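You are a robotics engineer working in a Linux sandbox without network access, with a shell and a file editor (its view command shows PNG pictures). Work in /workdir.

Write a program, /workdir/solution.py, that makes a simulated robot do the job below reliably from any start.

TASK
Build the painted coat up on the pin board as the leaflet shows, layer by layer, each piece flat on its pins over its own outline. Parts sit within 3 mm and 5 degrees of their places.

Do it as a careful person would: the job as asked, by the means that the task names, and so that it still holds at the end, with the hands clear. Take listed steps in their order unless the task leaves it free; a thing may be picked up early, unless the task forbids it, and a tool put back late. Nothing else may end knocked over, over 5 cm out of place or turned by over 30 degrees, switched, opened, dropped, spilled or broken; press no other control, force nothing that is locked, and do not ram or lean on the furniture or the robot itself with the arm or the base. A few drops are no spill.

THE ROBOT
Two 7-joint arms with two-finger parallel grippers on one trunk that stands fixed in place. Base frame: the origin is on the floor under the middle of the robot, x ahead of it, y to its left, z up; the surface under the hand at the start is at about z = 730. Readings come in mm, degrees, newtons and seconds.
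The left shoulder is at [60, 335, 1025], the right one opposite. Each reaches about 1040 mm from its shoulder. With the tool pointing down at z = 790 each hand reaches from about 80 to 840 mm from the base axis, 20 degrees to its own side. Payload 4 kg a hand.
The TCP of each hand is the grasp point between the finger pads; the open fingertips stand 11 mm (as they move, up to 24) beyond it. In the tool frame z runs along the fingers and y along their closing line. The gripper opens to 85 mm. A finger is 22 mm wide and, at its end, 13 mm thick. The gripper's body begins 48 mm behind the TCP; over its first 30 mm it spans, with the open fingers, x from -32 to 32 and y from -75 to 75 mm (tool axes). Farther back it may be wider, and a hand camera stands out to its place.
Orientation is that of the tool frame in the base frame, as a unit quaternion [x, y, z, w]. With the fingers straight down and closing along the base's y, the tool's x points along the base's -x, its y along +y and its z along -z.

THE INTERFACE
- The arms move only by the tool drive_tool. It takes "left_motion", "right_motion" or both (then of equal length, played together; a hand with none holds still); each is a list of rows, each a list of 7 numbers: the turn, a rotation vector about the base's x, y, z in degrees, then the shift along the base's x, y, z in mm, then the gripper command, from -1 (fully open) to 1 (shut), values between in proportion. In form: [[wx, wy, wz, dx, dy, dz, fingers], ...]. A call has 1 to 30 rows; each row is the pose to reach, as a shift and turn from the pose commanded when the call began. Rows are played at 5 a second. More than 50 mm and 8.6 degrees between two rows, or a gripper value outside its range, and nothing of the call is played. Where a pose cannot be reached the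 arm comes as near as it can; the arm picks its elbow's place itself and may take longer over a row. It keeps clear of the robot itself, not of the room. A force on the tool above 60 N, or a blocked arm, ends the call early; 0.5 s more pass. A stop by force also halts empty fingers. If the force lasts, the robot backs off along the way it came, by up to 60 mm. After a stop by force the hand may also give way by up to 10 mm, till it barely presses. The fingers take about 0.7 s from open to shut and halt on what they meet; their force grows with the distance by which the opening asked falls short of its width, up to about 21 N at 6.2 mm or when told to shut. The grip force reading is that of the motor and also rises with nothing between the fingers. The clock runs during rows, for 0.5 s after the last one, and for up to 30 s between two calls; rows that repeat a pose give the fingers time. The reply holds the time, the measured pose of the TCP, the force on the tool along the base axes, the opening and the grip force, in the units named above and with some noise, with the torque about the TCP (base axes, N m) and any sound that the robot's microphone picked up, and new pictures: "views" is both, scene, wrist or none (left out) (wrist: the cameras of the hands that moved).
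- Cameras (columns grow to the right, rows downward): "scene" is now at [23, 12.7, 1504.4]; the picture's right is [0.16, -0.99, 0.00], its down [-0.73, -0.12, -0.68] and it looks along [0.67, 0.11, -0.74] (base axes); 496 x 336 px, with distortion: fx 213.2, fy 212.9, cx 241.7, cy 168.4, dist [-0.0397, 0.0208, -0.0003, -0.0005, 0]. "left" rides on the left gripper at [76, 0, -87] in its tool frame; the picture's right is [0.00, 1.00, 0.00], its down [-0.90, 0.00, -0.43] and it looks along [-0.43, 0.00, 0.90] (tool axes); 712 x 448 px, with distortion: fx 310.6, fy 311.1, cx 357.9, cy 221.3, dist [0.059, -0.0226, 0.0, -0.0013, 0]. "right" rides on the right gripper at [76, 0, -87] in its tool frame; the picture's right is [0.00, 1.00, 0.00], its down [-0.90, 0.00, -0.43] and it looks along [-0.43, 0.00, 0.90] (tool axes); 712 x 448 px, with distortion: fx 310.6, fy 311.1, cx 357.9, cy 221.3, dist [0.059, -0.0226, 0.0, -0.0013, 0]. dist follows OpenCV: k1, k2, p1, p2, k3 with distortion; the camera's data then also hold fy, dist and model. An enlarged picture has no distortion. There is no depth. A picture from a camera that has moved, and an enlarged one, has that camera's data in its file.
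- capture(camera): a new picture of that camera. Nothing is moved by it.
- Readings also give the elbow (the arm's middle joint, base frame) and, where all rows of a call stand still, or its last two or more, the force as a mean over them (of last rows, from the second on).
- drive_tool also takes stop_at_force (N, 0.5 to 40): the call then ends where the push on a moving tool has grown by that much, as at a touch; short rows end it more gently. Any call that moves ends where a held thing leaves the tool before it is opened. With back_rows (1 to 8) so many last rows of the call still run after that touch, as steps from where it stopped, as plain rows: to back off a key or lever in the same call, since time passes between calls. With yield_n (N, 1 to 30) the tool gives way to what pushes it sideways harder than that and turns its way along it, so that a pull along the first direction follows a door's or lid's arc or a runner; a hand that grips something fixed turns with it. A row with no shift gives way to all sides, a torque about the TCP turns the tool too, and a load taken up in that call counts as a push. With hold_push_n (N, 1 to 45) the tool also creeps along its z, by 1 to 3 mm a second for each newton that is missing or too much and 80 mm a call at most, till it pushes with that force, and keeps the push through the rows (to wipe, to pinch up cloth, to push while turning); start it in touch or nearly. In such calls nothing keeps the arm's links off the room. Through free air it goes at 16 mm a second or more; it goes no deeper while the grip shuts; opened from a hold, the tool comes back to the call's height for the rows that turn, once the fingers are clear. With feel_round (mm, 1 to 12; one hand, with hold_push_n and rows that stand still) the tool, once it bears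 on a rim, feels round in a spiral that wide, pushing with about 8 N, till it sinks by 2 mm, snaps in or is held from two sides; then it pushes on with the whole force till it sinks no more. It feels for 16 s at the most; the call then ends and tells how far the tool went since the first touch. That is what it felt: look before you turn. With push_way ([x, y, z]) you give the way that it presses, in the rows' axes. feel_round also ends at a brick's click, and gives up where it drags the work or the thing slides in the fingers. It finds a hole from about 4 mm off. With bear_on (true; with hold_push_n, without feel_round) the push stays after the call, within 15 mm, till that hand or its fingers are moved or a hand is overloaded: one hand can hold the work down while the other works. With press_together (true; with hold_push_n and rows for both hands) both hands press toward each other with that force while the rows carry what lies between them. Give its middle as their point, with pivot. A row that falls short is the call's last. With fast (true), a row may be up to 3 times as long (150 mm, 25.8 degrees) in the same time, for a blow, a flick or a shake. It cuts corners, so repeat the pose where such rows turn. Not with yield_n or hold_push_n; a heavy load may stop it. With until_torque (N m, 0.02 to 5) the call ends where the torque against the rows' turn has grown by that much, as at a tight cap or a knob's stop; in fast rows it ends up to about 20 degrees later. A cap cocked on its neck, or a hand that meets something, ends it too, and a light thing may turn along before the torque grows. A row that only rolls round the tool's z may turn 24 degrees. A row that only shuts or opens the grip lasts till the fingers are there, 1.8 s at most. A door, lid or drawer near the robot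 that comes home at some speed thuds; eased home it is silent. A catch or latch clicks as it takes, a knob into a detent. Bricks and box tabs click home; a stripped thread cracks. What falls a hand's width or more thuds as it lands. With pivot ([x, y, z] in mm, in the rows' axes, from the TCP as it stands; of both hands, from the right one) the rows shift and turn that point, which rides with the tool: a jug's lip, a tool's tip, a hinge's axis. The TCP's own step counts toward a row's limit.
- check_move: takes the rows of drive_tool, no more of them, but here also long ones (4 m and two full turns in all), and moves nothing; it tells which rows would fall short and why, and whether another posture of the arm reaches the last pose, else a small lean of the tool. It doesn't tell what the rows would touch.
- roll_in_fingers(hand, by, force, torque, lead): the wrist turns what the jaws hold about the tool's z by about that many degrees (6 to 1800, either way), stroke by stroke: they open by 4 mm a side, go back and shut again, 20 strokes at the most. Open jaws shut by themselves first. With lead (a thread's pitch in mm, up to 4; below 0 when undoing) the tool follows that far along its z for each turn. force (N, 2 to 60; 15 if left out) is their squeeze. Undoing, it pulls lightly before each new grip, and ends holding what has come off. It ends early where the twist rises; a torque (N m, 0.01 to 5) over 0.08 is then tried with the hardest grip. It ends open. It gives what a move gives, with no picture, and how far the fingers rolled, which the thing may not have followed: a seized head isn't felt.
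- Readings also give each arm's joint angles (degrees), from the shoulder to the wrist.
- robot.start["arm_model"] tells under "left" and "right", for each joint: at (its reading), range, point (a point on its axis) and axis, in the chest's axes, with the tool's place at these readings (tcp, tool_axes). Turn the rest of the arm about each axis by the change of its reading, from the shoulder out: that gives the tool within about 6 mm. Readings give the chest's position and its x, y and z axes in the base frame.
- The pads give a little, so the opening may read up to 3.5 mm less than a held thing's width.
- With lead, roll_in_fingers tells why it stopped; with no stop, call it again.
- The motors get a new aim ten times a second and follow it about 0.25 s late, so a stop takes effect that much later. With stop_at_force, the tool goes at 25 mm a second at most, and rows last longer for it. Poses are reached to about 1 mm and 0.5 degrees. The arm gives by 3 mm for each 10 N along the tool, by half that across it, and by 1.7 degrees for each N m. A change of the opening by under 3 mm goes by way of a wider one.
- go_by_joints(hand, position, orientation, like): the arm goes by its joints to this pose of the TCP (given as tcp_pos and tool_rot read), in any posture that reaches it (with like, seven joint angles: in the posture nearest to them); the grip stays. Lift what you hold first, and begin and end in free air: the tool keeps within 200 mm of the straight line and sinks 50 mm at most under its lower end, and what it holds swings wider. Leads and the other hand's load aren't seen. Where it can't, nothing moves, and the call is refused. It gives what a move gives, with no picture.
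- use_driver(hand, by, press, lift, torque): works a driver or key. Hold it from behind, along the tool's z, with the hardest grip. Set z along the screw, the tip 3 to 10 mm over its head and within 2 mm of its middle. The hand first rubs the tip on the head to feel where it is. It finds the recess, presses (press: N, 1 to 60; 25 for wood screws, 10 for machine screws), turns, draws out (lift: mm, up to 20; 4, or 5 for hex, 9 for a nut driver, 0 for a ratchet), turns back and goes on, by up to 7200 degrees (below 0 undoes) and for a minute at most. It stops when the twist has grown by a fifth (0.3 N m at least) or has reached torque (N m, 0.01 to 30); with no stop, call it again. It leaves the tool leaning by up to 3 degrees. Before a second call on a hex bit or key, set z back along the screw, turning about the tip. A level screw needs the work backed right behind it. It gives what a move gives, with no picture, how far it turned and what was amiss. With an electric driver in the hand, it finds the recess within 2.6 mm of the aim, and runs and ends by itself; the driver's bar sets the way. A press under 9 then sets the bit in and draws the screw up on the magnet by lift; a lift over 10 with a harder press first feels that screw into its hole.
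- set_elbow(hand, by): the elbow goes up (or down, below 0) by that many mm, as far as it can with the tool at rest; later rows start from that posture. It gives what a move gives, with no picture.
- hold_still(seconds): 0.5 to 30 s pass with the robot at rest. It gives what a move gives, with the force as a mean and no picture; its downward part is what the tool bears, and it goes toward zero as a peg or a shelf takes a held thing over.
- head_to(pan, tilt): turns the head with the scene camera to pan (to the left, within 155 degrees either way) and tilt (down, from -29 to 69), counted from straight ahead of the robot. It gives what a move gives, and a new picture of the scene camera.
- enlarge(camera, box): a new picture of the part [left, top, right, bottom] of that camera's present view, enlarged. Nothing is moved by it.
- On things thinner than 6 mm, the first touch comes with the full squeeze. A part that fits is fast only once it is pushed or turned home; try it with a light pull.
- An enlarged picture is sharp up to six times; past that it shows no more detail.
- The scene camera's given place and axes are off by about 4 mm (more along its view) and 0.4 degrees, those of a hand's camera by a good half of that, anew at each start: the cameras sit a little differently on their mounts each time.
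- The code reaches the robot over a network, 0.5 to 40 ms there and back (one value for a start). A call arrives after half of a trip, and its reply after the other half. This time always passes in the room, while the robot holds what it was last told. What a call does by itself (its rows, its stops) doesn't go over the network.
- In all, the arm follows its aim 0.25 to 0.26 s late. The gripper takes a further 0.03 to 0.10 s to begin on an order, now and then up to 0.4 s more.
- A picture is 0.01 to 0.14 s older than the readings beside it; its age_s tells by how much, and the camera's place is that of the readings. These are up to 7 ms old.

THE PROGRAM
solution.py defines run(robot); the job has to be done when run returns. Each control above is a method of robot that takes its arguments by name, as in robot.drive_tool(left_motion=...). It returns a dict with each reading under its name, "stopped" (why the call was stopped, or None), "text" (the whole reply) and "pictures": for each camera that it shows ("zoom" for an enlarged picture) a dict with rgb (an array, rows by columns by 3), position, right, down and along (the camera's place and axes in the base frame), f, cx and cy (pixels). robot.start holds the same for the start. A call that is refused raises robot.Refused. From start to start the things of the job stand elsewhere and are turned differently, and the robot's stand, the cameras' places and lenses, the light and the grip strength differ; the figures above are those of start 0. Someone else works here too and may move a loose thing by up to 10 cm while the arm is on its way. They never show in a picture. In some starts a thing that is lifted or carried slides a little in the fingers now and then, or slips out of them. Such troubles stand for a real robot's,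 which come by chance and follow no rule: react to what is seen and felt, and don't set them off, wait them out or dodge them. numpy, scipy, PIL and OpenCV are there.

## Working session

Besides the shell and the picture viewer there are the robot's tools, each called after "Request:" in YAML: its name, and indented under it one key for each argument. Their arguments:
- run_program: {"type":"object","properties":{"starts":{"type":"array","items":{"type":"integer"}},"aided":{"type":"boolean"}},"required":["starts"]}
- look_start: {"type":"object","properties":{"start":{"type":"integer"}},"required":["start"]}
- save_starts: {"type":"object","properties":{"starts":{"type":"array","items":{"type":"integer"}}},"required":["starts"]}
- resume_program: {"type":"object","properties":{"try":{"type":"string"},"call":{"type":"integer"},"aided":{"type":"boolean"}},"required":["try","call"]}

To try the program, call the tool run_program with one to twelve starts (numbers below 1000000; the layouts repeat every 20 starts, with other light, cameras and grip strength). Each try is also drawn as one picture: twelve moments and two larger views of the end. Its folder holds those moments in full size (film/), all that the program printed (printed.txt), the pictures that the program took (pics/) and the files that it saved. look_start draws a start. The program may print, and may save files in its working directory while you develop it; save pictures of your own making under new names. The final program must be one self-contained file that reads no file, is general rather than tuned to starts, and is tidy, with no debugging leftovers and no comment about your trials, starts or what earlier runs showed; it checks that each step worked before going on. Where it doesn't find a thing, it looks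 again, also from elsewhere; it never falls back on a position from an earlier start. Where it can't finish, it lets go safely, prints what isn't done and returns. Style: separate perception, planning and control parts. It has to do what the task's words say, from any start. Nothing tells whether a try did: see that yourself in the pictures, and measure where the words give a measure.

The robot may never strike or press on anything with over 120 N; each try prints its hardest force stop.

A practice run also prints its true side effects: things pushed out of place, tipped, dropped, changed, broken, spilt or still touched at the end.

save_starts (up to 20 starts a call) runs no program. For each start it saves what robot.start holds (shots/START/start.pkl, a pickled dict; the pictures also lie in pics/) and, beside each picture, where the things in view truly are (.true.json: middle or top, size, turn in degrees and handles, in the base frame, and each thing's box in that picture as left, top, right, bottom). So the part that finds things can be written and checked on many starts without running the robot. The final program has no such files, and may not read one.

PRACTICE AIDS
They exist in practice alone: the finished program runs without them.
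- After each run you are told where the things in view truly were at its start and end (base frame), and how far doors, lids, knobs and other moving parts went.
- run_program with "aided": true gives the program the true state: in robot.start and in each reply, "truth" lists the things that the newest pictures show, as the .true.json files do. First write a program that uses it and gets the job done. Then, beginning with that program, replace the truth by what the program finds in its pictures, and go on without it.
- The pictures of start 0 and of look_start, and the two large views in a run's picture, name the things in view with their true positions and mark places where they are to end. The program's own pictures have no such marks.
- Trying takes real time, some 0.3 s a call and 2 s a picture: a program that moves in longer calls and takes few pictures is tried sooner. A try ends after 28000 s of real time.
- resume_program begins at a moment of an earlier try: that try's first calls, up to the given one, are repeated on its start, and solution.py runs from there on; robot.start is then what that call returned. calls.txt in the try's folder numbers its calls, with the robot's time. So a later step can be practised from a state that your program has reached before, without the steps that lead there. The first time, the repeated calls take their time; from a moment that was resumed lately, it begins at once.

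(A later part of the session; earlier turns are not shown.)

```bash
cd /workdir; mkdir -p dev; python3 -c "
import pickle,numpy as np,cv2
ims=[]
for s in range(20):
    d=pickle.load(open(f'shots/{s}/start.pkl','rb'))
    ims.append(d['pictures']['scene']['rgb'])
    print(s,d['left_tcp_pos'],d['right_tcp_pos'],d['head pan, tilt'],d['chest position'],d['pictures']['scene']['position'],d['pictures']['scene']['f'],d['pictures']['left']['f'],d['pictures']['right']['f'])
g=np.vstack([np.hstack(ims[i*4:i*4+4]) for i in range(5)])
cv2.imwrite('dev/scenes.png',g[...,::-1])
"
```

```text
0 [511.4, 183.6, 1008.4] [432.0, -157.8, 1080.8] [9.2, 47.5] [0.1, -0.1, 1024.8] [  23.    12.7 1504.4] 213.2 310.6 310.6
1 [521.5, 152.5, 991.1] [467.6, -276.9, 1014.7] [-2.6, 56.8] [-0.0, -0.0, 1024.8] [  14.8   -3.2 1492.2] 268.0 310.6 310.6
2 [520.2, 157.3, 989.7] [485.8, -244.1, 1042.7] [2.6, 58.0] [0.1, -0.2, 1025.0] [  13.4    3.2 1490.7] 238.1 310.6 310.6
3 [448.6, 101.2, 1042.0] [456.4, -295.5, 1055.3] [1.2, 53.0] [-0.1, 0.1, 1024.7] [  18.9    1.6 1497. ] 212.9 310.6 310.6
4 [373.4, 43.6, 1035.5] [511.6, -436.9, 992.3] [-12.8, 57.6] [0.1, -0.0, 1024.9] [  12.3  -15.4 1491.2] 244.7 310.6 310.6
5 [506.6, 196.6, 1022.1] [470.8, -271.6, 1037.4] [-5.5, 64.9] [-0.1, 0.1, 1024.7] [   5.    -5.9 1482.8] 218.5 310.6 310.6
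6 [489.8, 235.2, 1062.7] [450.6, -90.8, 1063.7] [16.9, 59.7] [0.0, 0.1, 1024.9] [   8.7   19.7 1488.7] 240.6 310.6 310.6
7 [438.3, 139.4, 1063.3] [461.9, -286.7, 1033.2] [6.7, 58.5] [0.0, 0.1, 1024.7] [  12.5    8.  1490.1] 244.2 310.6 310.6
8 [457.6, 44.7, 1002.3] [491.3, -490.4, 1067.4] [-8.1, 58.5] [0.1, -0.1, 1024.9] [  12.3   -9.7 1490.1] 262.0 310.6 310.6
9 [479.9, 255.0, 1051.3] [446.7, -108.7, 1082.3] [9.5, 63.8] [-0.0, -0.0, 1024.9] [   5.8   10.4 1484. ] 226.9 310.6 310.6
10 [528.8, 124.3, 980.7] [563.0, -359.2, 986.6] [4.3, 63.2] [-0.2, 0.1, 1024.9] [   7.3    4.7 1484.7] 194.5 310.6 310.6
11 [539.6, 64.3, 1066.3] [492.5, -413.6, 1085.0] [-13.4, 55.8] [0.1, -0.0, 1024.8] [  14.1  -16.7 1493.4] 242.8 310.6 310.6
12 [479.0, 256.2, 994.4] [489.5, -236.6, 1049.1] [4.0, 59.6] [0.1, -0.0, 1024.7] [  11.5    4.7 1488.7] 207.9 310.6 310.6
13 [376.1, 8.7, 1054.3] [531.5, -413.4, 984.5] [-13.0, 63.8] [0.0, -0.1, 1024.7] [   5.1  -14.2 1483.9] 265.2 310.6 310.6
14 [419.6, 187.5, 1071.4] [444.8, -116.5, 1049.0] [2.9, 61.0] [-0.1, -0.0, 1024.7] [  10.     3.3 1487.1] 257.0 310.6 310.6
15 [436.0, 146.6, 1078.2] [510.7, -186.1, 991.2] [5.5, 56.6] [-0.2, 0.0, 1024.9] [  14.7    6.9 1492.3] 217.7 310.6 310.6
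16 [526.2, 135.1, 977.7] [467.0, -278.1, 1047.6] [-8.2, 58.2] [0.1, -0.3, 1024.6] [  12.5   -9.9 1490.4] 205.6 310.6 310.6
17 [436.1, 146.0, 1077.4] [542.3, -315.3, 997.0] [-2.7, 62.8] [0.1, 0.0, 1024.7] [   7.9   -3.  1485.1] 222.6 310.6 310.6
18 [500.3, 211.4, 1025.4] [418.6, -190.8, 1078.0] [-1.9, 61.4] [0.0, -0.1, 1024.7] [   9.6   -2.2 1486.7] 237.5 310.6 310.6
19 [431.8, 158.4, 1064.2] [461.9, -286.3, 1071.0] [-10.1, 58.2] [0.1, 0.0, 1024.9] [  12.2  -12.2 1490.4] 268.3 310.6 310.6
```

View /workdir/dev/scenes.png

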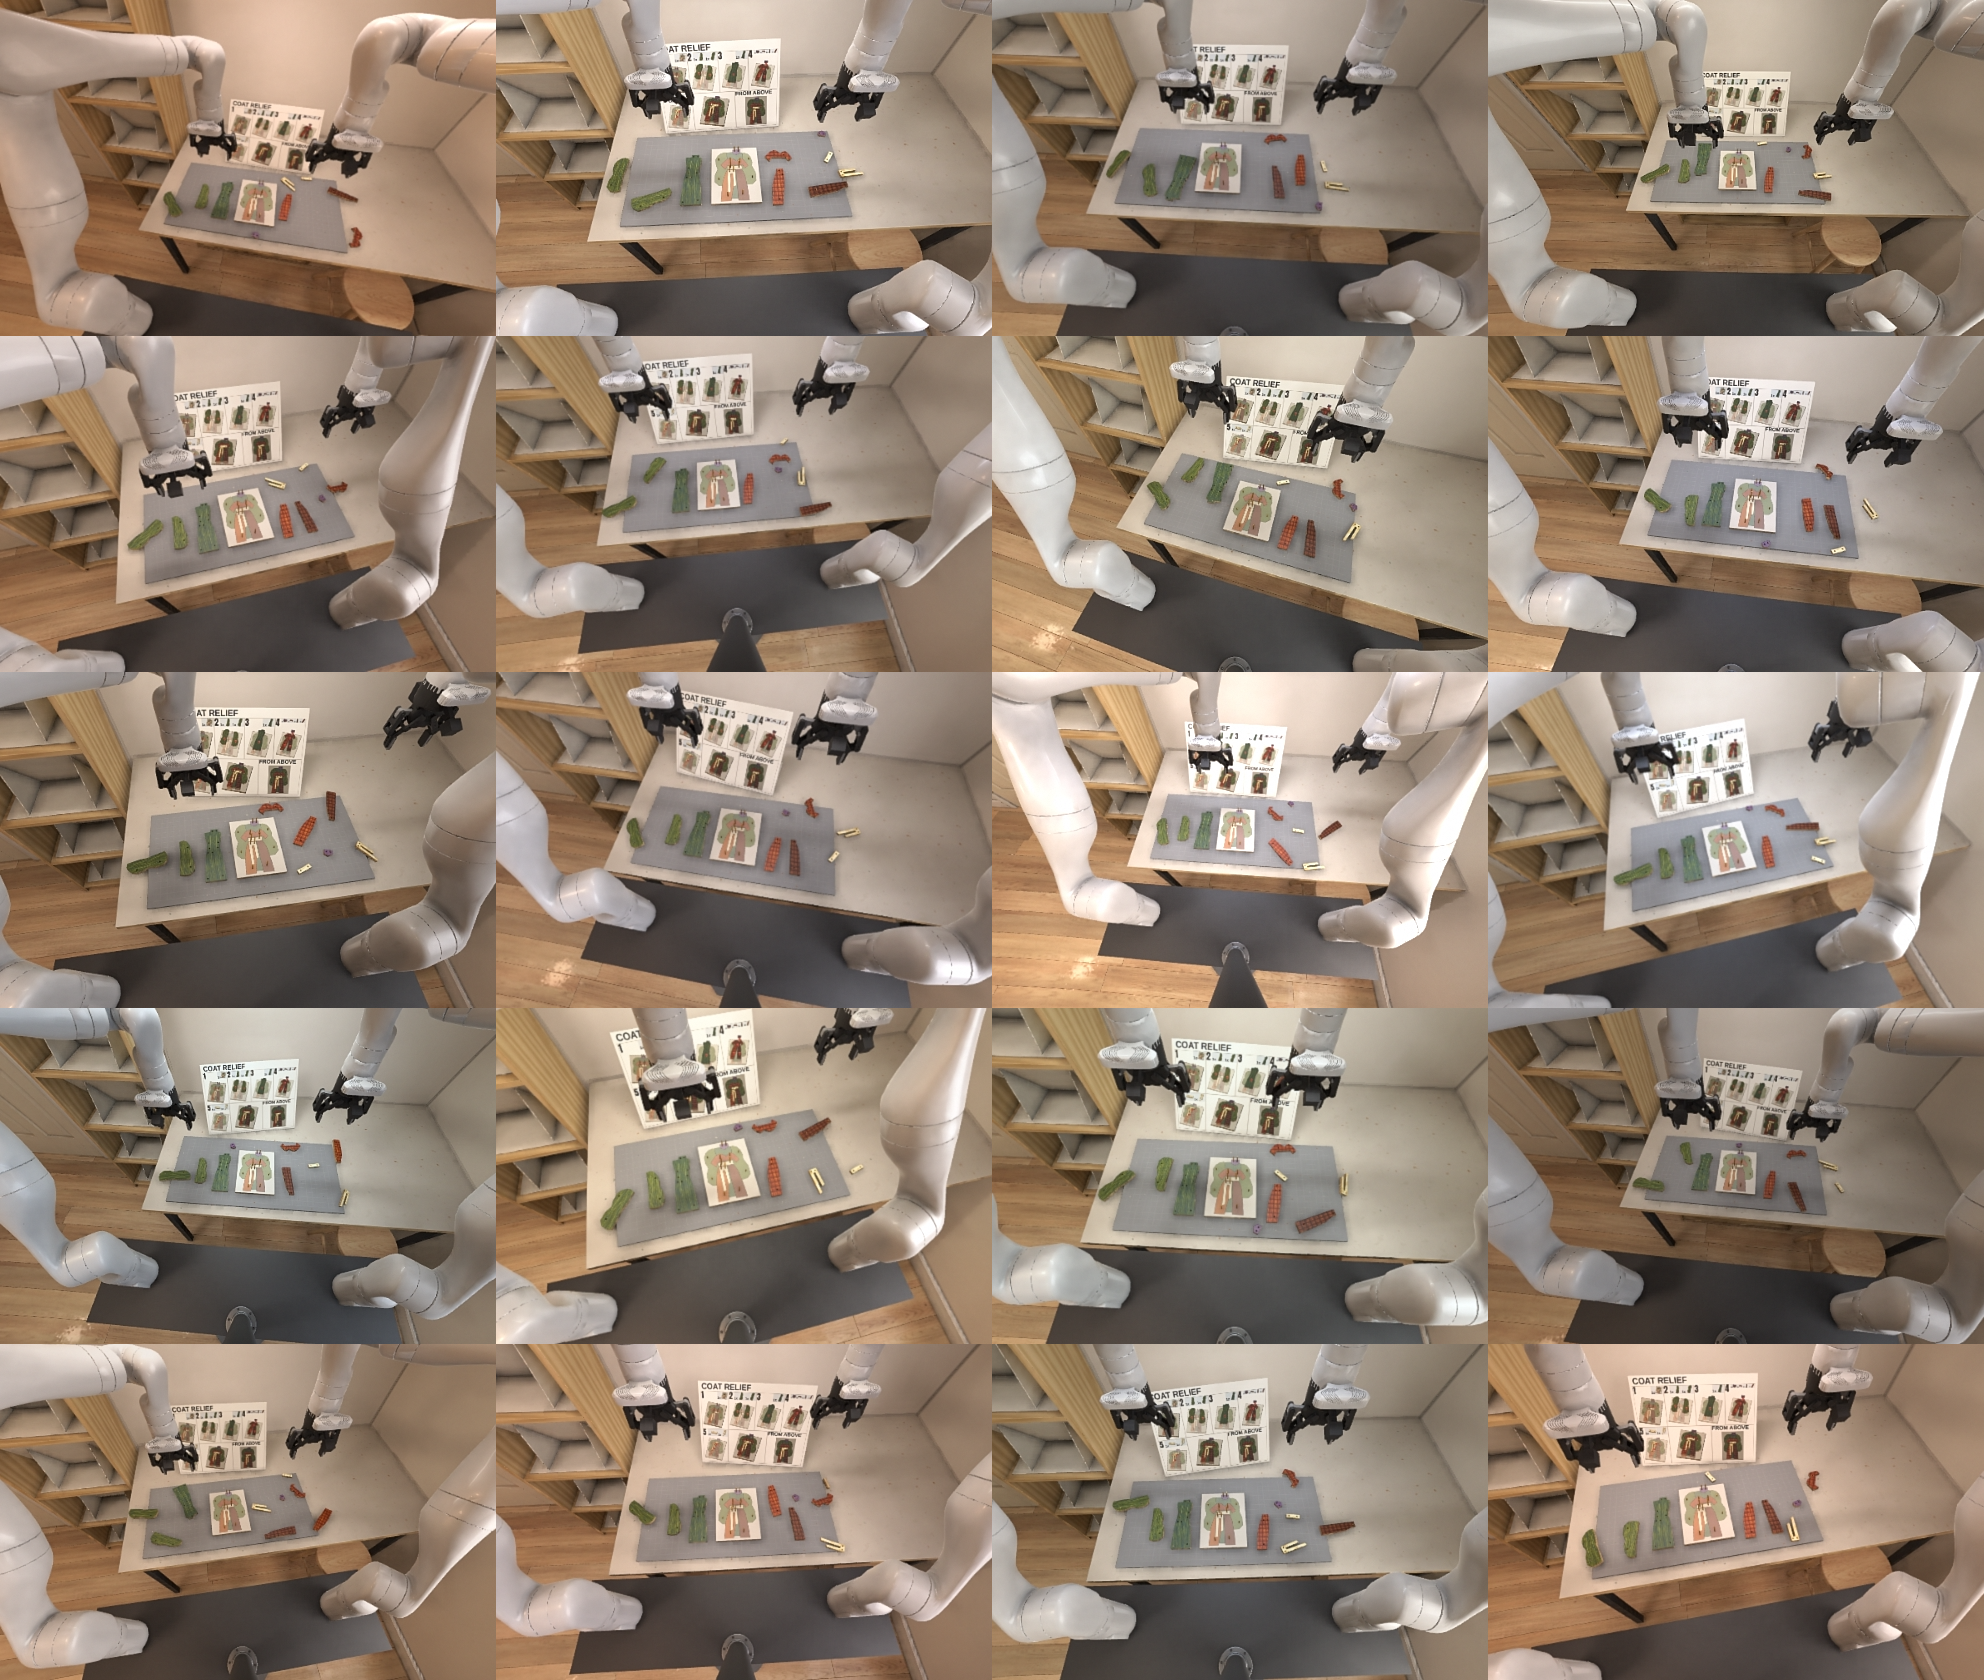

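```bash
cd /workdir; cat > dev/base.py <<'EOF'
import numpy as np, cv2, pickle, os, time
from scipy.spatial.transform import Rotation as Rot
DOWN = Rot.from_quat([0,1,0,0])
def down(yaw=0, pitch=0, roll=0):
    return Rot.from_euler('z',yaw,degrees=True)*Rot.from_euler('y',pitch,degrees=True)*Rot.from_euler('x',roll,degrees=True)*DOWN
class Arm:
    def __init__(s, robot, name):
        s.r=robot; s.n=name; s.last=robot.start
        s.p=np.array(robot.start[name+'_tcp_pos'],float); s.R=Rot.from_quat(robot.start[name+'_tool_rot']); s.g=-1
    def go(s,p,R=None,g=None,step=40,hold=1,**kw):
        p=np.array(p,float); R=s.R if R is None else R; g=s.g if g is None else g
        while True:
            d=p-s.p; w=(R*s.R.inv()).as_rotvec(degrees=True)
            n=max(1,int(np.ceil(max(np.linalg.norm(d)/step,np.linalg.norm(w)/8))))
            m=min(n,28)
            rows=[list(w*i/n)+list(d*i/n)+[g] for i in range(1,m+1)]
            if m==n: rows+= [rows[-1]]*hold
            rep=s.r.drive_tool(**{s.n+'_motion':[[float(x) for x in r] for r in rows]},**kw)
            s.last=rep; s.g=g
            if rep['stopped']:
                s.p=np.array(rep[s.n+'_tcp_pos'],float); s.R=Rot.from_quat(rep[s.n+'_tool_rot']); print('stopped',rep['stopped']); return rep
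            s.p=s.p+d*m/n; s.R=Rot.from_rotvec(w*m/n,degrees=True)*s.R
            if m==n: return rep
LOG=[]
def keep(tag,rep):
    LOG.append((tag,rep)); return rep
def dump(name='log.pkl'):
    pickle.dump(LOG,open(name,'wb'))
EOF
cat dev/base.py > solution.py; cat >> solution.py <<'EOF'
def run(robot):
    print(os.getcwd(), os.path.exists('/workdir/dev/base.py'))
    L=Arm(robot,'left'); R=Arm(robot,'right')
    keep('start',robot.start)
    r=L.go([400,400,1050]); print(r['text'])
    r=R.go([400,-400,1050])
    r=keep('scene',robot.capture(camera='scene')); print(r['text']); print(r.keys())
    r=keep('leaf',robot.enlarge(camera='scene',box=[220,95,330,178])); print(r['text']); print({k:v for k,v in r['pictures']['zoom'].items() if k!='rgb'}, r['pictures']['zoom']['rgb'].shape)
    r=keep('board',robot.enlarge(camera='scene',box=[220,170,300,235]))
    # leaflet by the hand camera
    r=R.go([540,0,960],down(0,-35)); print(r['text'])
    r=keep('leaf2',robot.capture(camera='right'))
    r=keep('leaf3',robot.enlarge(camera='right',box=[150,20,560,300]));print({k:v for k,v in r['pictures']['zoom'].items() if k!='rgb'}, r['pictures']['zoom']['rgb'].shape)
    r=R.go([560,30,880],down(0,0)); print(r['text'])
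    r=keep('b1',robot.capture(camera='right'))
    r=R.go([580,30,900],down(0,25)); print(r['text'])
    r=keep('b2',robot.capture(camera='right'))
    r=keep('b2z',robot.enlarge(camera='right',box=[200,20,510,330]))
    dump()
EOF
```

```text
(no output)
```

Request:
run_program:
  starts: [0]
  aided: true

```text
start 0: the program ran to its end; ended at 12 s after 13 calls; force stops 0; side effects: none; picture: runs/003_start0/film.png
truly, at the start (base frame, mm): left olive sleeve middle [457.0, 379.0, 742.0], turned -45.0 degrees; right olive sleeve middle [520.0, 257.0, 742.0], turned -90.0 degrees; olive underlayer middle [520.0, 171.0, 742.0], turned -90.0 degrees; chestnut checked skirt panel middle [525.0, -90.0, 742.0], turned -91.0 degrees; brown checked skirt panel middle [624.0, -335.0, 741.0], turned 160.0 degrees; chestnut bodice middle [435.0, -359.0, 734.0], turned 162.0 degrees; violet collar middle [383.0, 17.0, 742.0], turned 77.0 degrees; cream belt ties middle [647.0, -103.0, 742.0], turned -40.0 degrees; cream belt middle [693.0, -181.0, 742.0], turned -86.0 degrees; pin board middle [530.0, 30.0, 763.0], turned -90.0 degrees; coat work mat middle [540.0, 30.0, 734.0], turned -90.0 degrees; coat leaflet middle [834.0, 1.0, 863.0], turned -92.0 degrees
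truly, at the end (base frame, mm): left olive sleeve middle [457.0, 379.0, 742.0], turned -45.0 degrees; right olive sleeve middle [520.0, 257.0, 742.0], turned -90.0 degrees; olive underlayer middle [520.0, 171.0, 742.0], turned -90.0 degrees; chestnut checked skirt panel middle [525.0, -90.0, 742.0], turned -91.0 degrees; brown checked skirt panel middle [624.0, -335.0, 741.0], turned 160.0 degrees; violet collar middle [383.0, 17.0, 742.0], turned 77.0 degrees; cream belt ties middle [647.0, -103.0, 742.0], turned -40.0 degrees; cream belt middle [693.0, -181.0, 742.0], turned -86.0 degrees; pin board middle [530.0, 30.0, 763.0], turned -90.0 degrees; coat work mat middle [540.0, 30.0, 734.0], turned -90.0 degrees; coat leaflet middle [834.0, 1.0, 863.0], turned -92.0 degrees
ight_tcp_pos: [541.1, -0.5, 960.0]
right_tool_rot: [0.001, 0.954, 0.001, 0.301]
right_ft_force: [0.1, -0.7, -0.1]
right_wrist_torque: [-0.01, 0.02, 0.01]
right_gripper_width: 85.3
right_grip_force: 0.0
right_joint angles: [20.2, 33.9, -41.4, 97.5, 67.8, 53.7, 85.0]
right_elbow: [278.3, -256.3, 1377.4]
right joints allow a turn about the tool's z of: [360.0, -90.0]
chest position: [0.1, -0.1, 1024.8]
chest axes: [[1.0, 0.0, 0.0], [0.0, 1.0, 0.0], [0.0, 0.0, 1.0]]
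head pan, tilt: [9.2, 47.5]
{'position': array([ 4.292e+02, -5.000e-01,  9.877e+02]), 'right': array([1.0e-04, 1.0e+00, 1.7e-03]), 'down': array([ 0.4917, -0.0016,  0.8707]), 'along': array([ 8.707e-01,  8.000e-04, -4.917e-01]), 'f': 506.6, 'cx': 359.5, 'cy': 321.3, 'age_s': 0.05} (449, 712, 3)
t: 9.8
left_tcp_pos: [402.8, 400.2, 1051.2]
left_tool_rot: [-0.001, 1.0, 0.0, 0.0]
left_ft_force: [-0.7, 0.9, 0.2]
left_wrist_torque: [-0.01, -0.01, -0.02]
left_gripper_width: 84.9
left_grip_force: 0.0
left_joint angles: [-64.3, 15.4, -66.0, 97.4, 14.5, 76.6, 175.6]
left_elbow: [95.8, 428.8, 1432.3]
right_tcp_pos: [560.0, 29.7, 880.7]
right_tool_rot: [0.0, 1.0, -0.001, 0.0]
right_ft_force: [0.2, -1.0, -0.9]
right_wrist_torque: [-0.01, -0.04, 0.03]
right_gripper_width: 85.3
right_grip_force: 0.0
right_joint angles: [16.3, 58.9, -51.1, 58.9, 42.8, 79.0, 121.0]
right_elbow: [405.0, -235.9, 1247.8]
right joints allow a turn about the tool's z of: [340.0, -60.0]
chest position: [0.1, -0.1, 1024.8]
chest axes: [[1.0, 0.0, 0.0], [0.0, 1.0, 0.0], [0.0, 0.0, 1.0]]
head pan, tilt: [9.2, 47.5]
t: 11.6
left_tcp_pos: [402.8, 400.1, 1051.3]
left_tool_rot: [0.0, 1.0, 0.0, 0.0]
left_ft_force: [0.3, -0.7, 0.3]
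left_wrist_torque: [0.0, 0.02, 0.02]
left_gripper_width: 84.9
left_grip_force: 0.1
left_joint angles: [-64.3, 15.4, -66.0, 97.4, 14.5, 76.6, 175.6]
left_elbow: [95.8, 428.8, 1432.3]
right_tcp_pos: [576.4, 30.6, 895.8]
right_tool_rot: [0.002, 0.986, 0.001, -0.169]
right_ft_force: [0.1, -0.2, -0.9]
right_wrist_torque: [0.02, 0.0, 0.02]
right_gripper_width: 85.3
right_grip_force: 0.0
right_joint angles: [29.2, 77.0, -49.8, 3.5, 37.7, 116.8, 144.0]
right_elbow: [422.9, -136.8, 1124.2]
right hand out of reach, approached as far as the arm can: row 4 (row 4: joint 4, 6 at its end (1 is at the shoulder); short by 7.0 mm and 5.0 degrees)
right joints allow a turn about the tool's z of: [320.0, -30.0]
chest position: [0.1, -0.1, 1024.8]
chest axes: [[1.0, 0.0, 0.0], [0.0, 1.0, 0.0], [0.0, 0.0, 1.0]]
head pan, tilt: [9.2, 47.5]
```

```bash
cd /workdir; ls -R runs/003_start0; head -60 runs/003_start0/printed.txt; cat runs/003_start0/calls.txt | cut -c1-200
```

```text
runs/003_start0:
calls.txt
film
film.png
log.pkl
pics
printed.txt
solution.py

runs/003_start0/film:
00_0s.png
01_0s.png
02_5s.png
03_5s.png
04_5s.png
05_5s.png
06_10s.png
07_10s.png
08_10s.png
09_10s.png
10_12s.png
11_12s.png

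runs/003_start0/pics:
000_left.json
000_left.png
000_right.json
000_right.png
000_scene.json
000_scene.png
003_scene.json
003_scene.png
004_zoom.json
004_zoom.png
005_zoom.json
005_zoom.png
007_right.json
007_right.png
008_zoom.json
008_zoom.png
011_right.json
011_right.png
013_right.json
013_right.png
014_zoom.json
014_zoom.png
/workdir/runs/003_start0 True
t: 2.5
left_tcp_pos: [402.7, 400.1, 1051.3]
left_tool_rot: [0.0, 1.0, 0.0, 0.001]
left_ft_force: [1.1, -0.6, -0.2]
left_wrist_torque: [0.01, -0.04, 0.0]
left_gripper_width: 84.9
left_grip_force: 0.0
left_joint angles: [-64.4, 15.4, -66.1, 97.4, 14.4, 76.6, 175.7]
left_elbow: [95.8, 428.8, 1432.3]
right_tcp_pos: [431.9, -157.9, 1080.8]
right_tool_rot: [-0.001, 1.0, 0.0, 0.0]
right_ft_force: [-0.7, 0.2, 0.1]
right_wrist_torque: [-0.05, 0.04, -0.02]
right_gripper_width: 85.3
right_grip_force: 0.2
right_joint angles: [-6.8, 18.5, -44.1, 83.4, 12.8, 83.3, 142.8]
right_elbow: [186.1, -353.0, 1423.3]
left joints allow a turn about the tool's z of: [50.0, -360.0]
chest position: [0.1, -0.1, 1024.8]
chest axes: [[1.0, 0.0001, 0.0], [-0.0001, 1.0, 0.0], [0.0, 0.0, 1.0]]
head pan, tilt: [9.2, 47.5]
taken
dict_keys(['stopped', 'text', 'taken', 'truth', 'pictures'])
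3.94 times; it has an f, cx and cy of its own
{'position': array([  23. ,   12.7, 1504.4]), 'right': array([ 0.1591, -0.9873,  0.    ]), 'down': array([-0.7284, -0.1174, -0.675 ]), 'along': array([ 0.6664,  0.1074, -0.7378]), 'f': 840.2, 'cx': 115.1, 'cy': 292.3, 'age_s': 0.034} (331, 496, 3)
t: 8.0
left_tcp_pos: [402.8, 400.4, 1051.2]
left_tool_rot: [-0.001, 1.0, 0.0, 0.0]
left_ft_force: [-0.1, -0.1, 0.9]
left_wrist_torque: [0.01, 0.02, 0.01]
left_gripper_width: 84.9
left_grip_force: 0.0
left_joint angles: [-64.3, 15.4, -66.0, 97.4, 14.5, 76.6, 175.6]
left_elbow: [95.8, 428.8, 1432.3]
right_tcp_pos: [541.1, -0.5, 960.0]
right_tool_rot: [0.001, 0.954, 0.001, 0.301]
right_ft_force: [0.1, -0.7, -0.1]
right_wrist_torque: [-0.01, 0.02, 0.01]
right_gripper_width: 85.3
right_grip_force: 0.0
right_joint angles: [20.2, 33.9, -41.4, 97.5, 67.8, 53.7, 85.0]
right_elbow: [278.3, -256.3, 1377.4]
right joints allow a turn about the tool's z of: [360.0, -90.0]
chest position: [0.1, -0.1, 1024.8]
chest axes: [[1.0, 0.0, 0.0], [0.0, 1.0, 0.0], [0.0, 0.0, 1.0]]
head pan, tilt: [9.2, 47.5]
{'position': array([ 4.292e+02, -5.000e-01,  9.877e+02]), 'right': array([1.0e-04, 1.0e+00, 1.7e-03]), 'down': array([ 0.4917, -0.0016,  0.8707]), 'along': array([ 8.707e-01,  8.000e-04, -4.917e-01]), 'f': 506.6, 'cx': 359.5, 'cy': 321.3, 'age_s': 0.05} (449, 712, 3)
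t: 9.8
left_tcp_pos: [402.8, 400.2, 1051.2]
left_tool_rot: [-0.001, 1.0, 0.0, 0.0]
left_ft_force: [-0.7, 0.9, 0.2]
left_wrist_torque: [-0.01, -0.01, -0.02]
left_gripper_width: 84.9
left_grip_force: 0.0
left_joint angles: [-64.3, 15.4, -66.0, 97.4, 14.5, 76.6, 175.6]
left_elbow: [95.8, 428.8, 1432.3]
right_tcp_pos: [560.0, 29.7, 880.7]
right_tool_rot: [0.0, 1.0, -0.001, 0.0]
right_ft_force: [0.2, -1.0, -0.9]
1 2.5 s drive_tool
2 4.8 s drive_tool
3 4.8 s capture
4 4.8 s enlarge
5 4.9 s enlarge
6 8.0 s drive_tool
7 8.0 s capture
8 8.1 s enlarge
9 9.8 s drive_tool
10 9.8 s capture
11 11.6 s drive_tool
12 11.6 s capture
13 11.6 s enlarge
```

View /workdir/runs/003_start0/pics/004_zoom.png

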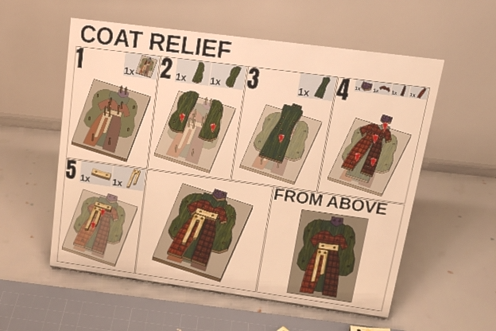

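View /workdir/runs/003_start0/pics/008_zoom.png

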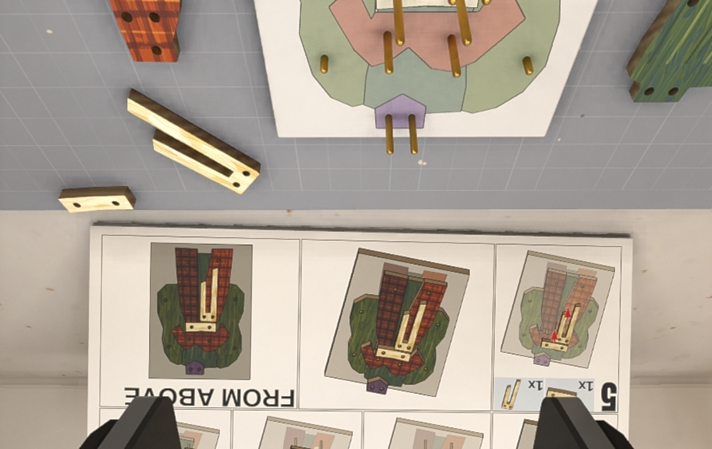

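View /workdir/runs/003_start0/pics/011_right.png

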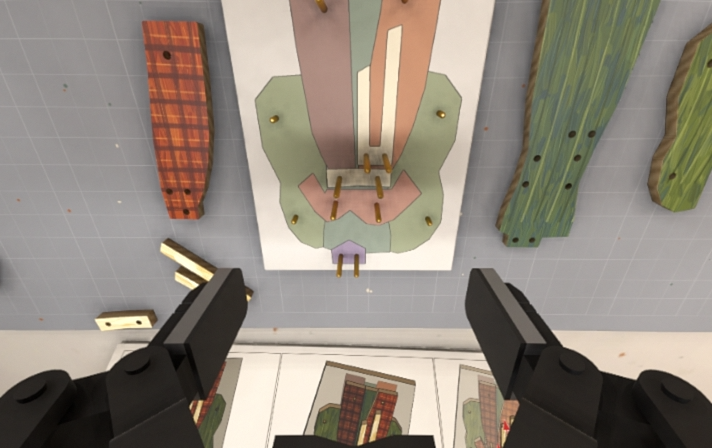

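View /workdir/runs/003_start0/pics/014_zoom.png

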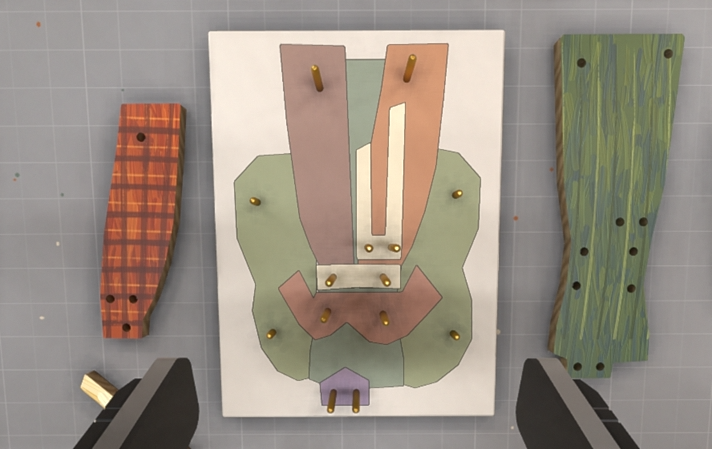

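View /workdir/runs/003_start0/film.png

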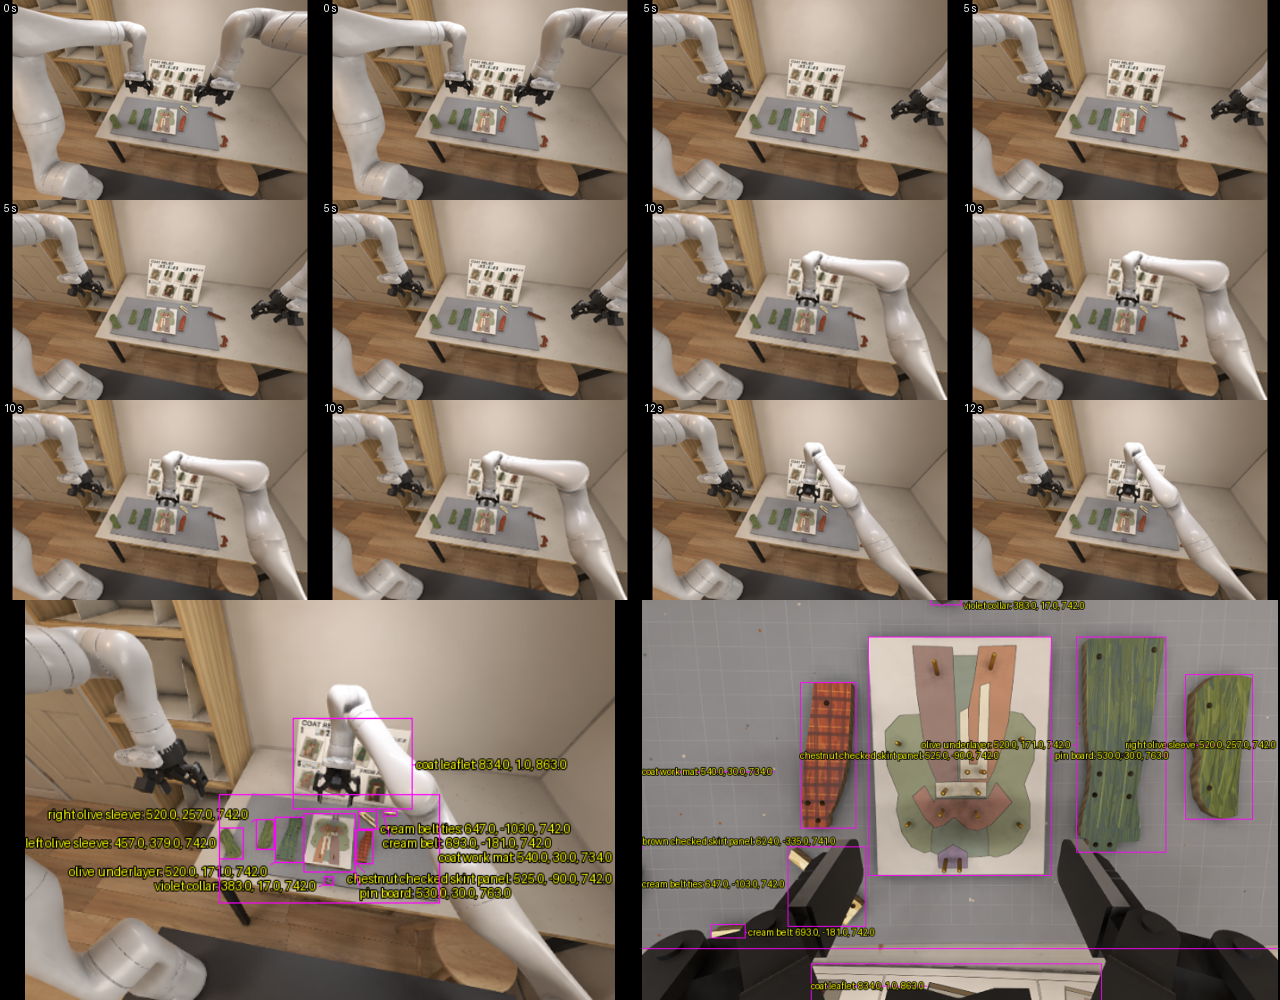

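```bash
cd /workdir; cat >> dev/base.py <<'EOF'
CAM_P=np.array([76,0,-87.])
def aim(target,dist,yaw,pitch,roll=0):
    """tool pose so that the camera axis hits target at dist"""
    R=down(yaw,pitch,roll); ax=R.apply([-0.431,0,0.902]); c=np.array(target)-ax*dist
    return c-R.apply(CAM_P),R
def snap(robot,arm,tag,box=None):
    st=robot.hold_still(seconds=0.5)
    rep=robot.enlarge(camera=arm.n,box=box) if box else robot.capture(camera=arm.n)
    pic=list(rep['pictures'].values())[0]
    LOG.append(dict(tag=tag,hand=arm.n,pic=pic,p=st[arm.n+'_tcp_pos'],q=st[arm.n+'_tool_rot'],j=st[arm.n+'_joint angles'],cmd=arm.p.copy(),truth=rep.get('truth'),w=st[arm.n+'_gripper_width']))
def boxaround(robot,arm,pts,margin=8):
    R=arm.R; c=arm.p+R.apply(CAM_P)
    A=np.array([R.apply([0,1,0]),R.apply([-0.902,0,-0.431]),R.apply([-0.431,0,0.902])])
    q=(np.array(pts)-c)@A.T; x=q[:,:2]/q[:,2:]; r2=(x**2).sum(1,keepdims=True)
    uv=x*(1+0.059*r2-0.0226*r2**2)*310.6+[357.9,221.3]
    lo=np.maximum(uv.min(0)-margin,0); hi=np.minimum(uv.max(0)+margin,[712,448])
    return [int(lo[0]),int(lo[1]),int(hi[0]),int(hi[1])]
def rect(cx,cy,hx,hy,z): return [[cx+a*hx,cy+b*hy,z] for a in(-1,1) for b in(-1,1)]
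EOF
cat dev/base.py > solution.py; cat >> solution.py <<'EOF'
def run(robot):
    L=Arm(robot,'left'); R=Arm(robot,'right')
    r=L.go([400,400,1050]); r=R.go([400,-400,1050])
    for i,(x0,y0) in enumerate([(200,60),(280,60),(200,110),(280,110)]):
        pass
    B=[430,30,750]
    # leaflet
    R.go([480,50,1000],down(0,-50))
    snap(robot,R,'leaf')
    for bx in ([170,130,370,256],[350,130,550,256],[170,220,370,346],[350,220,550,346]):
        snap(robot,R,'leaf',bx)
    for A,home in ((R,[400,-400,1050]),(L,[400,400,1050])):
        s=1 if A is R else -1
        for (yaw,pitch,roll,dist) in [(0,20,0,260),(0,0,0,260),(0,-20,0,280),(-60*s,15,0,260),(60*s,10,0,260),(120*s,10,0,270),(180*s,10,0,260),(0,10,25,270),(0,10,-25,270)]:
            p,Q=aim(np.array(B)+down(yaw).apply([-20,0,0]),dist,yaw,pitch,roll)
            if yaw==0 and abs(roll)==25 and roll>0: A.go(A.p+[0,0,30],down(90*s,0))
            r=A.go(p,Q,hold=2); print(A.n,yaw,pitch,roll,np.round(p,1),r[A.n+'_tcp_pos'],r[A.n+'_joint angles'],[l for l in r['text'].split('\n') if 'reach' in l])
            snap(robot,A,'board',boxaround(robot,A,rect(430,30,105,78,750)))
        p,Q=aim(B,200,0,20)
        A.go(p,Q,hold=2)
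        for cx in (-70,0,70):
            for cy in (-39,39):
                snap(robot,A,'tile',boxaround(robot,A,rect(430+cx,30+cy,37,42,750)))
        A.go(home,down(0))
    dump()
EOF
```

```text
(no output)
```

Request:
run_program:
  starts: [10]
  aided: true

```text
start 10: the program ran to its end; ended at 105 s after 97 calls; force stops 0; side effects: none; picture: runs/004_start10/film.png
truly, at the start (base frame, mm): left olive sleeve middle [396.0, 354.0, 742.0], turned -70.0 degrees; right olive sleeve middle [420.0, 257.0, 742.0], turned -90.0 degrees; olive underlayer middle [420.0, 171.0, 742.0], turned -90.0 degrees; chestnut checked skirt panel middle [337.0, -162.0, 742.0], turned 138.0 degrees; brown checked skirt panel middle [462.0, -383.0, 734.0], turned 33.0 degrees; chestnut bodice middle [522.0, -140.0, 742.0], turned 45.0 degrees; violet collar middle [588.0, -219.0, 742.0], turned 40.0 degrees; cream belt ties middle [282.0, -291.0, 742.0], turned 12.0 degrees; cream belt middle [441.0, -240.0, 742.0], turned 83.0 degrees; coat leaflet middle [725.0, 62.0, 863.0], turned -91.0 degrees; pin board middle [430.0, 30.0, 763.0], turned -90.0 degrees; coat work mat middle [440.0, 30.0, 734.0], turned -90.0 degrees
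truly, at the end (base frame, mm): left olive sleeve middle [396.0, 354.0, 742.0], turned -70.0 degrees; right olive sleeve middle [420.0, 257.0, 742.0], turned -90.0 degrees; olive underlayer middle [420.0, 171.0, 742.0], turned -90.0 degrees; chestnut checked skirt panel middle [337.0, -162.0, 742.0], turned 138.0 degrees; brown checked skirt panel middle [462.0, -383.0, 734.0], turned 33.0 degrees; chestnut bodice middle [522.0, -140.0, 742.0], turned 45.0 degrees; violet collar middle [588.0, -219.0, 742.0], turned 40.0 degrees; cream belt ties middle [282.0, -291.0, 742.0], turned 12.0 degrees; cream belt middle [441.0, -240.0, 742.0], turned 83.0 degrees
pproached as far as the arm can: row 8 (row 8: joint 6, 7 at its end (1 is at the shoulder); short by 7.0 mm and 6.0 degrees)']
right 0 0 0 [413.9  30.  897.5] [417.4, 33.4, 916.9] [92.9, 77.8, 113.9, 97.3, -76.2, 98.0, -170.4] []
right 0 -20 0 [351.4  30.  890.3] [355.4, 31.6, 912.5] [108.9, 96.0, 130.9, 115.7, -81.3, 96.0, -172.1] []
right -60 15 0 [441.7   9.8 901.8] [361.4, 30.7, 912.0] [100.1, 102.3, 141.7, 113.2, -85.5, 110.6, -175.5] ['right hand out of reach, approached as far as the arm can: row 1 (row 1: joint 7 at its end (1 is at the shoulder); short by 4.0 mm and 3.0 degrees)']
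right 60 10 0 [435.1  38.8 901.5] [353.2, 58.5, 909.3] [78.5, 55.4, 82.5, 108.7, -82.3, 98.6, -37.9] []
right 120 10 0 [426.3  36.4 911.2] [343.8, 56.4, 919.7] [62.4, 53.2, 51.4, 72.6, -52.4, 105.1, -13.9] []
right 180 10 0 [419.9  30.  901.5] [337.9, 51.2, 909.7] [67.1, 58.3, 37.2, 53.6, -23.3, 109.6, 20.6] []
right 0 10 25 [434.9 -36.2 896.7] [350.0, -1.8, 911.2] [53.0, 32.6, 45.4, 145.0, -109.5, 71.6, -27.7] ['right hand out of reach, approached as far as the arm can: row 10 (row 10: joint 4 at its end (1 is at the shoulder); short by 3.0 mm and 4.0 degrees)']
right 0 10 -25 [434.9  96.2 896.7] [349.4, 128.9, 912.6] [95.8, 45.1, 64.7, 90.2, -44.7, 62.9, -121.2] []
left 0 20 0 [466.6  30.  901. ] [466.5, 29.6, 898.9] [9.3, 55.6, -49.5, 65.7, 24.4, 87.0, 127.5] []
left 0 0 0 [413.9  30.  897.5] [413.4, 29.8, 897.2] [10.3, 39.0, -48.5, 94.7, 32.2, 61.3, 111.6] []
left 0 -20 0 [351.4  30.  890.3] [350.0, 31.5, 890.8] [33.0, 24.2, -33.2, 117.9, 48.7, 43.0, 80.2] []
left 60 15 0 [441.7  50.2 901.8] [440.3, 50.6, 901.1] [3.4, 36.5, -36.6, 94.1, 7.1, 54.6, 81.7] []
left -60 10 0 [435.1  21.2 901.5] [435.8, 21.1, 902.5] [13.2, 50.9, -57.0, 78.7, 40.8, 82.9, 168.1] []
left -120 10 0 [426.3  23.6 911.2] [428.4, 22.7, 906.3] [10.9, 78.9, -106.5, 84.1, 79.7, 117.1, 175.4] ['left hand out of reach, approached as far as the arm can: row 5 (row 5: joint 6, 7 at its end (1 is at the shoulder); short by 1.0 mm and 4.0 degrees)']
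left -180 10 0 [419.9  30.  901.5] [427.4, 22.4, 906.6] [11.0, 78.8, -106.4, 84.2, 79.6, 117.1, 175.1] ['left hand out of reach, approached as far as the arm can: row 1 (row 1: joint 6, 7 at its end (1 is at the shoulder); short by 1.0 mm and 7.0 degrees)']
left 0 10 25 [434.9 -36.2 896.7] [442.7, -42.7, 902.7] [26.4, 57.9, -57.6, 64.1, 49.3, 94.5, 21.3] []
left 0 10 -25 [434.9  96.2 896.7] [441.7, 91.0, 903.7] [-36.4, 58.4, -82.5, 113.0, 46.3, 40.4, 29.0] []
```

```bash
cd /workdir; cut -c1-330 runs/004_start10/printed.txt | head -5; python3 -c "
import pickle,numpy as np,cv2
L=pickle.load(open('runs/004_start10/log.pkl','rb'))
for i,e in enumerate(L): print(i,e['tag'],e['hand'],e['pic']['rgb'].shape,e['pic']['f'],e['p'],e['q'],e['pic']['position'],e['j'])
def sheet(ix,name,nc=3):
    ims=[]
    for i in ix:
        a=np.zeros((452,716,3),np.uint8); im=L[i]['pic']['rgb'][:452,:716]; a[:im.shape[0],:im.shape[1]]=im; ims.append(a)
    while len(ims)%nc: ims.append(np.zeros_like(ims[0]))
    cv2.imwrite(name,np.vstack([np.hstack(ims[i:i+nc]) for i in range(0,len(ims),nc)])[...,::-1])
sheet([0,1,2,3,4],'dev/a.png',2)
sheet(range(20,35),'dev/b.png')
"
```

```text
right 0 20 0 [466.6  30.  901. ] [468.8, 33.7, 919.0] [71.0, 76.0, 107.7, 71.4, -81.3, 117.0, -175.3] ['right hand out of reach, approached as far as the arm can: row 8 (row 8: joint 6, 7 at its end (1 is at the shoulder); short by 7.0 mm and 6.0 degrees)']
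right 0 0 0 [413.9  30.  897.5] [417.4, 33.4, 916.9] [92.9, 77.8, 113.9, 97.3, -76.2, 98.0, -170.4] []
right 0 -20 0 [351.4  30.  890.3] [355.4, 31.6, 912.5] [108.9, 96.0, 130.9, 115.7, -81.3, 96.0, -172.1] []
right -60 15 0 [441.7   9.8 901.8] [361.4, 30.7, 912.0] [100.1, 102.3, 141.7, 113.2, -85.5, 110.6, -175.5] ['right hand out of reach, approached as far as the arm can: row 1 (row 1: joint 7 at its end (1 is at the shoulder); short by 4.0 mm and 3.0 degrees)']
right 60 10 0 [435.1  38.8 901.5] [353.2, 58.5, 909.3] [78.5, 55.4, 82.5, 108.7, -82.3, 98.6, -37.9] []
0 leaf right (448, 712, 3) 310.6 [480.9, 52.1, 1001.9] [-0.002, 0.907, 0.001, 0.421] [ 366.    51.6 1000.2] [106.6, 81.4, 117.4, 105.8, -77.3, 63.8, -174.8]
1 leaf right (449, 712, 3) 1112.8 [480.9, 52.1, 1001.9] [-0.002, 0.907, 0.001, 0.421] [ 366.    51.5 1000.2] [106.6, 81.4, 117.4, 105.8, -77.3, 63.8, -174.8]
2 leaf right (449, 712, 3) 1112.8 [480.9, 52.1, 1001.9] [-0.002, 0.907, 0.001, 0.421] [ 366.    51.6 1000.2] [106.6, 81.4, 117.4, 105.8, -77.3, 63.8, -174.8]
3 leaf right (449, 712, 3) 1118.5 [480.9, 52.1, 1001.9] [-0.002, 0.907, 0.001, 0.421] [ 366.    51.6 1000.2] [106.6, 81.4, 117.4, 105.8, -77.3, 63.8, -174.8]
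4 leaf right (449, 712, 3) 1118.5 [480.9, 52.1, 1001.9] [-0.002, 0.907, 0.001, 0.421] [ 366.    51.6 1000.2] [106.6, 81.4, 117.4, 105.8, -77.3, 63.8, -174.8]
5 board right (449, 712, 3) 515.6 [468.8, 33.6, 919.0] [-0.003, 0.999, 0.001, -0.053] [ 403.1   32.5 1013.2] [71.0, 76.0, 107.7, 71.4, -81.3, 117.0, -175.3]
6 board right (449, 712, 3) 522.1 [417.6, 33.5, 917.3] [-0.001, 0.993, 0.001, 0.119] [323.8  33.  983.9] [92.9, 77.7, 113.9, 97.2, -76.2, 98.0, -170.4]
7 board right (449, 712, 3) 652.9 [355.4, 31.7, 912.6] [-0.004, 0.958, 0.0, 0.288] [244.6  30.8 942.7] [108.9, 95.9, 130.9, 115.6, -81.3, 96.0, -172.1]
8 board right (449, 712, 3) 452.9 [361.4, 30.9, 912.3] [0.034, 0.962, 0.001, 0.272] [252.   36.9 946.8] [100.0, 102.1, 141.6, 113.3, -85.6, 110.6, -175.3]
9 board right (449, 712, 3) 451.7 [353.2, 58.5, 909.2] [0.815, -0.498, -0.237, -0.178] [401.1 -42.3 938.3] [78.5, 55.4, 82.6, 108.7, -82.3, 98.6, -38.0]
10 board right (449, 712, 3) 470.7 [343.8, 56.4, 919.7] [0.955, -0.026, -0.293, -0.037] [455.   46.7 948.7] [62.4, 53.2, 51.4, 72.7, -52.4, 105.1, -13.9]
11 board right (449, 712, 3) 512.5 [337.9, 51.1, 909.6] [0.84, 0.457, -0.271, 0.115] [401.4 142.4 939. ] [67.1, 58.3, 37.2, 53.6, -23.3, 109.6, 20.6]
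12 board right (449, 712, 3) 484.6 [350.3, -1.5, 911.5] [-0.502, 0.732, 0.303, 0.347] [ 313.9 -110.5  900.1] [53.1, 32.5, 45.5, 144.8, -109.4, 71.5, -27.8]
13 board right (449, 712, 3) 484.4 [349.3, 128.8, 912.7] [-0.654, 0.752, -0.005, 0.083] [328.2  45.4 989.4] [95.8, 45.0, 64.7, 90.2, -44.7, 62.9, -121.1]
14 tile right (449, 712, 3) 995.9 [366.7, 64.4, 854.7] [-0.577, 0.776, 0.203, 0.156] [344.6 -41.5 894. ] [65.8, 35.0, 39.1, 116.9, -77.7, 45.8, -78.8]
15 tile right (449, 712, 3) 996.5 [366.7, 64.4, 854.6] [-0.577, 0.776, 0.203, 0.156] [344.6 -41.6 894. ] [65.8, 35.0, 39.1, 116.9, -77.7, 45.8, -78.8]
16 tile right (449, 712, 3) 1060.9 [366.7, 64.4, 854.6] [-0.577, 0.776, 0.203, 0.156] [344.6 -41.5 894. ] [65.8, 35.0, 39.1, 116.9, -77.7, 45.8, -78.8]
17 tile right (449, 712, 3) 1060.9 [366.7, 64.4, 854.6] [-0.577, 0.776, 0.203, 0.156] [344.6 -41.6 894. ] [65.8, 35.0, 39.1, 116.9, -77.7, 45.8, -78.8]
18 tile right (449, 712, 3) 1125.6 [366.7, 64.4, 854.6] [-0.577, 0.776, 0.203, 0.156] [344.6 -41.6 894. ] [65.8, 35.0, 39.1, 116.9, -77.7, 45.8, -78.8]
19 tile right (449, 712, 3) 1127.8 [366.7, 64.4, 854.6] [-0.577, 0.776, 0.203, 0.156] [344.6 -41.6 894. ] [65.8, 35.0, 39.1, 116.9, -77.7, 45.8, -78.8]
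20 board left (449, 712, 3) 515.6 [466.5, 29.8, 898.9] [0.001, 0.985, 0.001, -0.172] [ 425.    31.2 1006.7] [9.2, 55.6, -49.5, 65.8, 24.4, 87.0, 127.6]
21 board left (449, 712, 3) 522.1 [413.4, 29.7, 897.1] [0.0, 1.0, -0.001, -0.002] [338.3  31.4 984.8] [10.3, 39.1, -48.5, 94.7, 32.2, 61.3, 111.6]
22 board left (449, 712, 3) 652.9 [350.0, 31.6, 890.5] [0.0, 0.985, 0.002, 0.174] [249.5  33.  946.9] [32.9, 24.3, -33.2, 117.9, 48.7, 43.0, 80.2]
23 board left (449, 712, 3) 452.9 [440.2, 50.7, 901.2] [-0.496, 0.858, -0.063, -0.113] [ 415.1    7.8 1005. ] [3.4, 36.4, -36.6, 94.1, 7.1, 54.6, 81.7]
24 board left (449, 712, 3) 451.7 [435.7, 21.2, 902.3] [0.499, 0.862, 0.044, -0.075] [ 406.3   74.1 1001.5] [13.2, 50.9, -57.0, 78.7, 40.7, 82.9, 168.1]
25 board left (449, 712, 3) 470.7 [428.5, 22.7, 906.6] [0.726, 0.682, 0.065, -0.057] [ 431.7   83.5 1005.6] [11.0, 78.8, -106.4, 84.0, 79.7, 117.1, 175.3]
26 board left (449, 712, 3) 512.5 [427.5, 22.4, 906.7] [0.726, 0.682, 0.064, -0.057] [ 430.9   83.7 1005.7] [11.0, 78.8, -106.5, 84.1, 79.6, 117.1, 175.1]
27 board left (449, 712, 3) 484.6 [442.8, -42.8, 902.9] [-0.648, 0.75, 0.102, 0.081] [ 433.1 -136.2  968.1] [26.3, 57.9, -57.6, 64.1, 49.3, 94.5, 21.3]
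28 board left (449, 712, 3) 484.4 [441.9, 90.9, 903.7] [0.678, -0.674, 0.211, 0.205] [ 441.4   78.6 1018.5] [-36.3, 58.4, -82.5, 113.0, 46.3, 40.4, 28.9]
29 tile left (449, 712, 3) 995.9 [459.4, 23.5, 846.0] [-0.682, 0.72, 0.004, -0.128] [473.  -35.2 944.2] [-3.7, 61.3, -67.9, 85.6, 43.6, 67.8, 26.7]
30 tile left (449, 712, 3) 996.5 [459.3, 23.5, 845.9] [-0.682, 0.72, 0.004, -0.128] [473.  -35.2 944.1] [-3.7, 61.3, -67.9, 85.6, 43.6, 67.8, 26.7]
31 tile left (449, 712, 3) 1060.9 [459.3, 23.5, 845.9] [-0.682, 0.72, 0.004, -0.128] [473.  -35.2 944.1] [-3.7, 61.3, -67.9, 85.6, 43.6, 67.8, 26.7]
32 tile left (449, 712, 3) 1060.9 [459.3, 23.5, 845.9] [-0.682, 0.72, 0.004, -0.128] [473.  -35.2 944.1] [-3.7, 61.3, -67.9, 85.6, 43.6, 67.8, 26.7]
33 tile left (449, 712, 3) 1125.6 [459.3, 23.5, 845.9] [-0.682, 0.72, 0.004, -0.128] [473.  -35.2 944.1] [-3.7, 61.3, -67.9, 85.6, 43.6, 67.8, 26.7]
34 tile left (449, 712, 3) 1127.8 [459.3, 23.5, 845.9] [-0.682, 0.72, 0.004, -0.128] [473.  -35.2 944.1] [-3.7, 61.3, -67.9, 85.6, 43.6, 67.8, 26.7]
```

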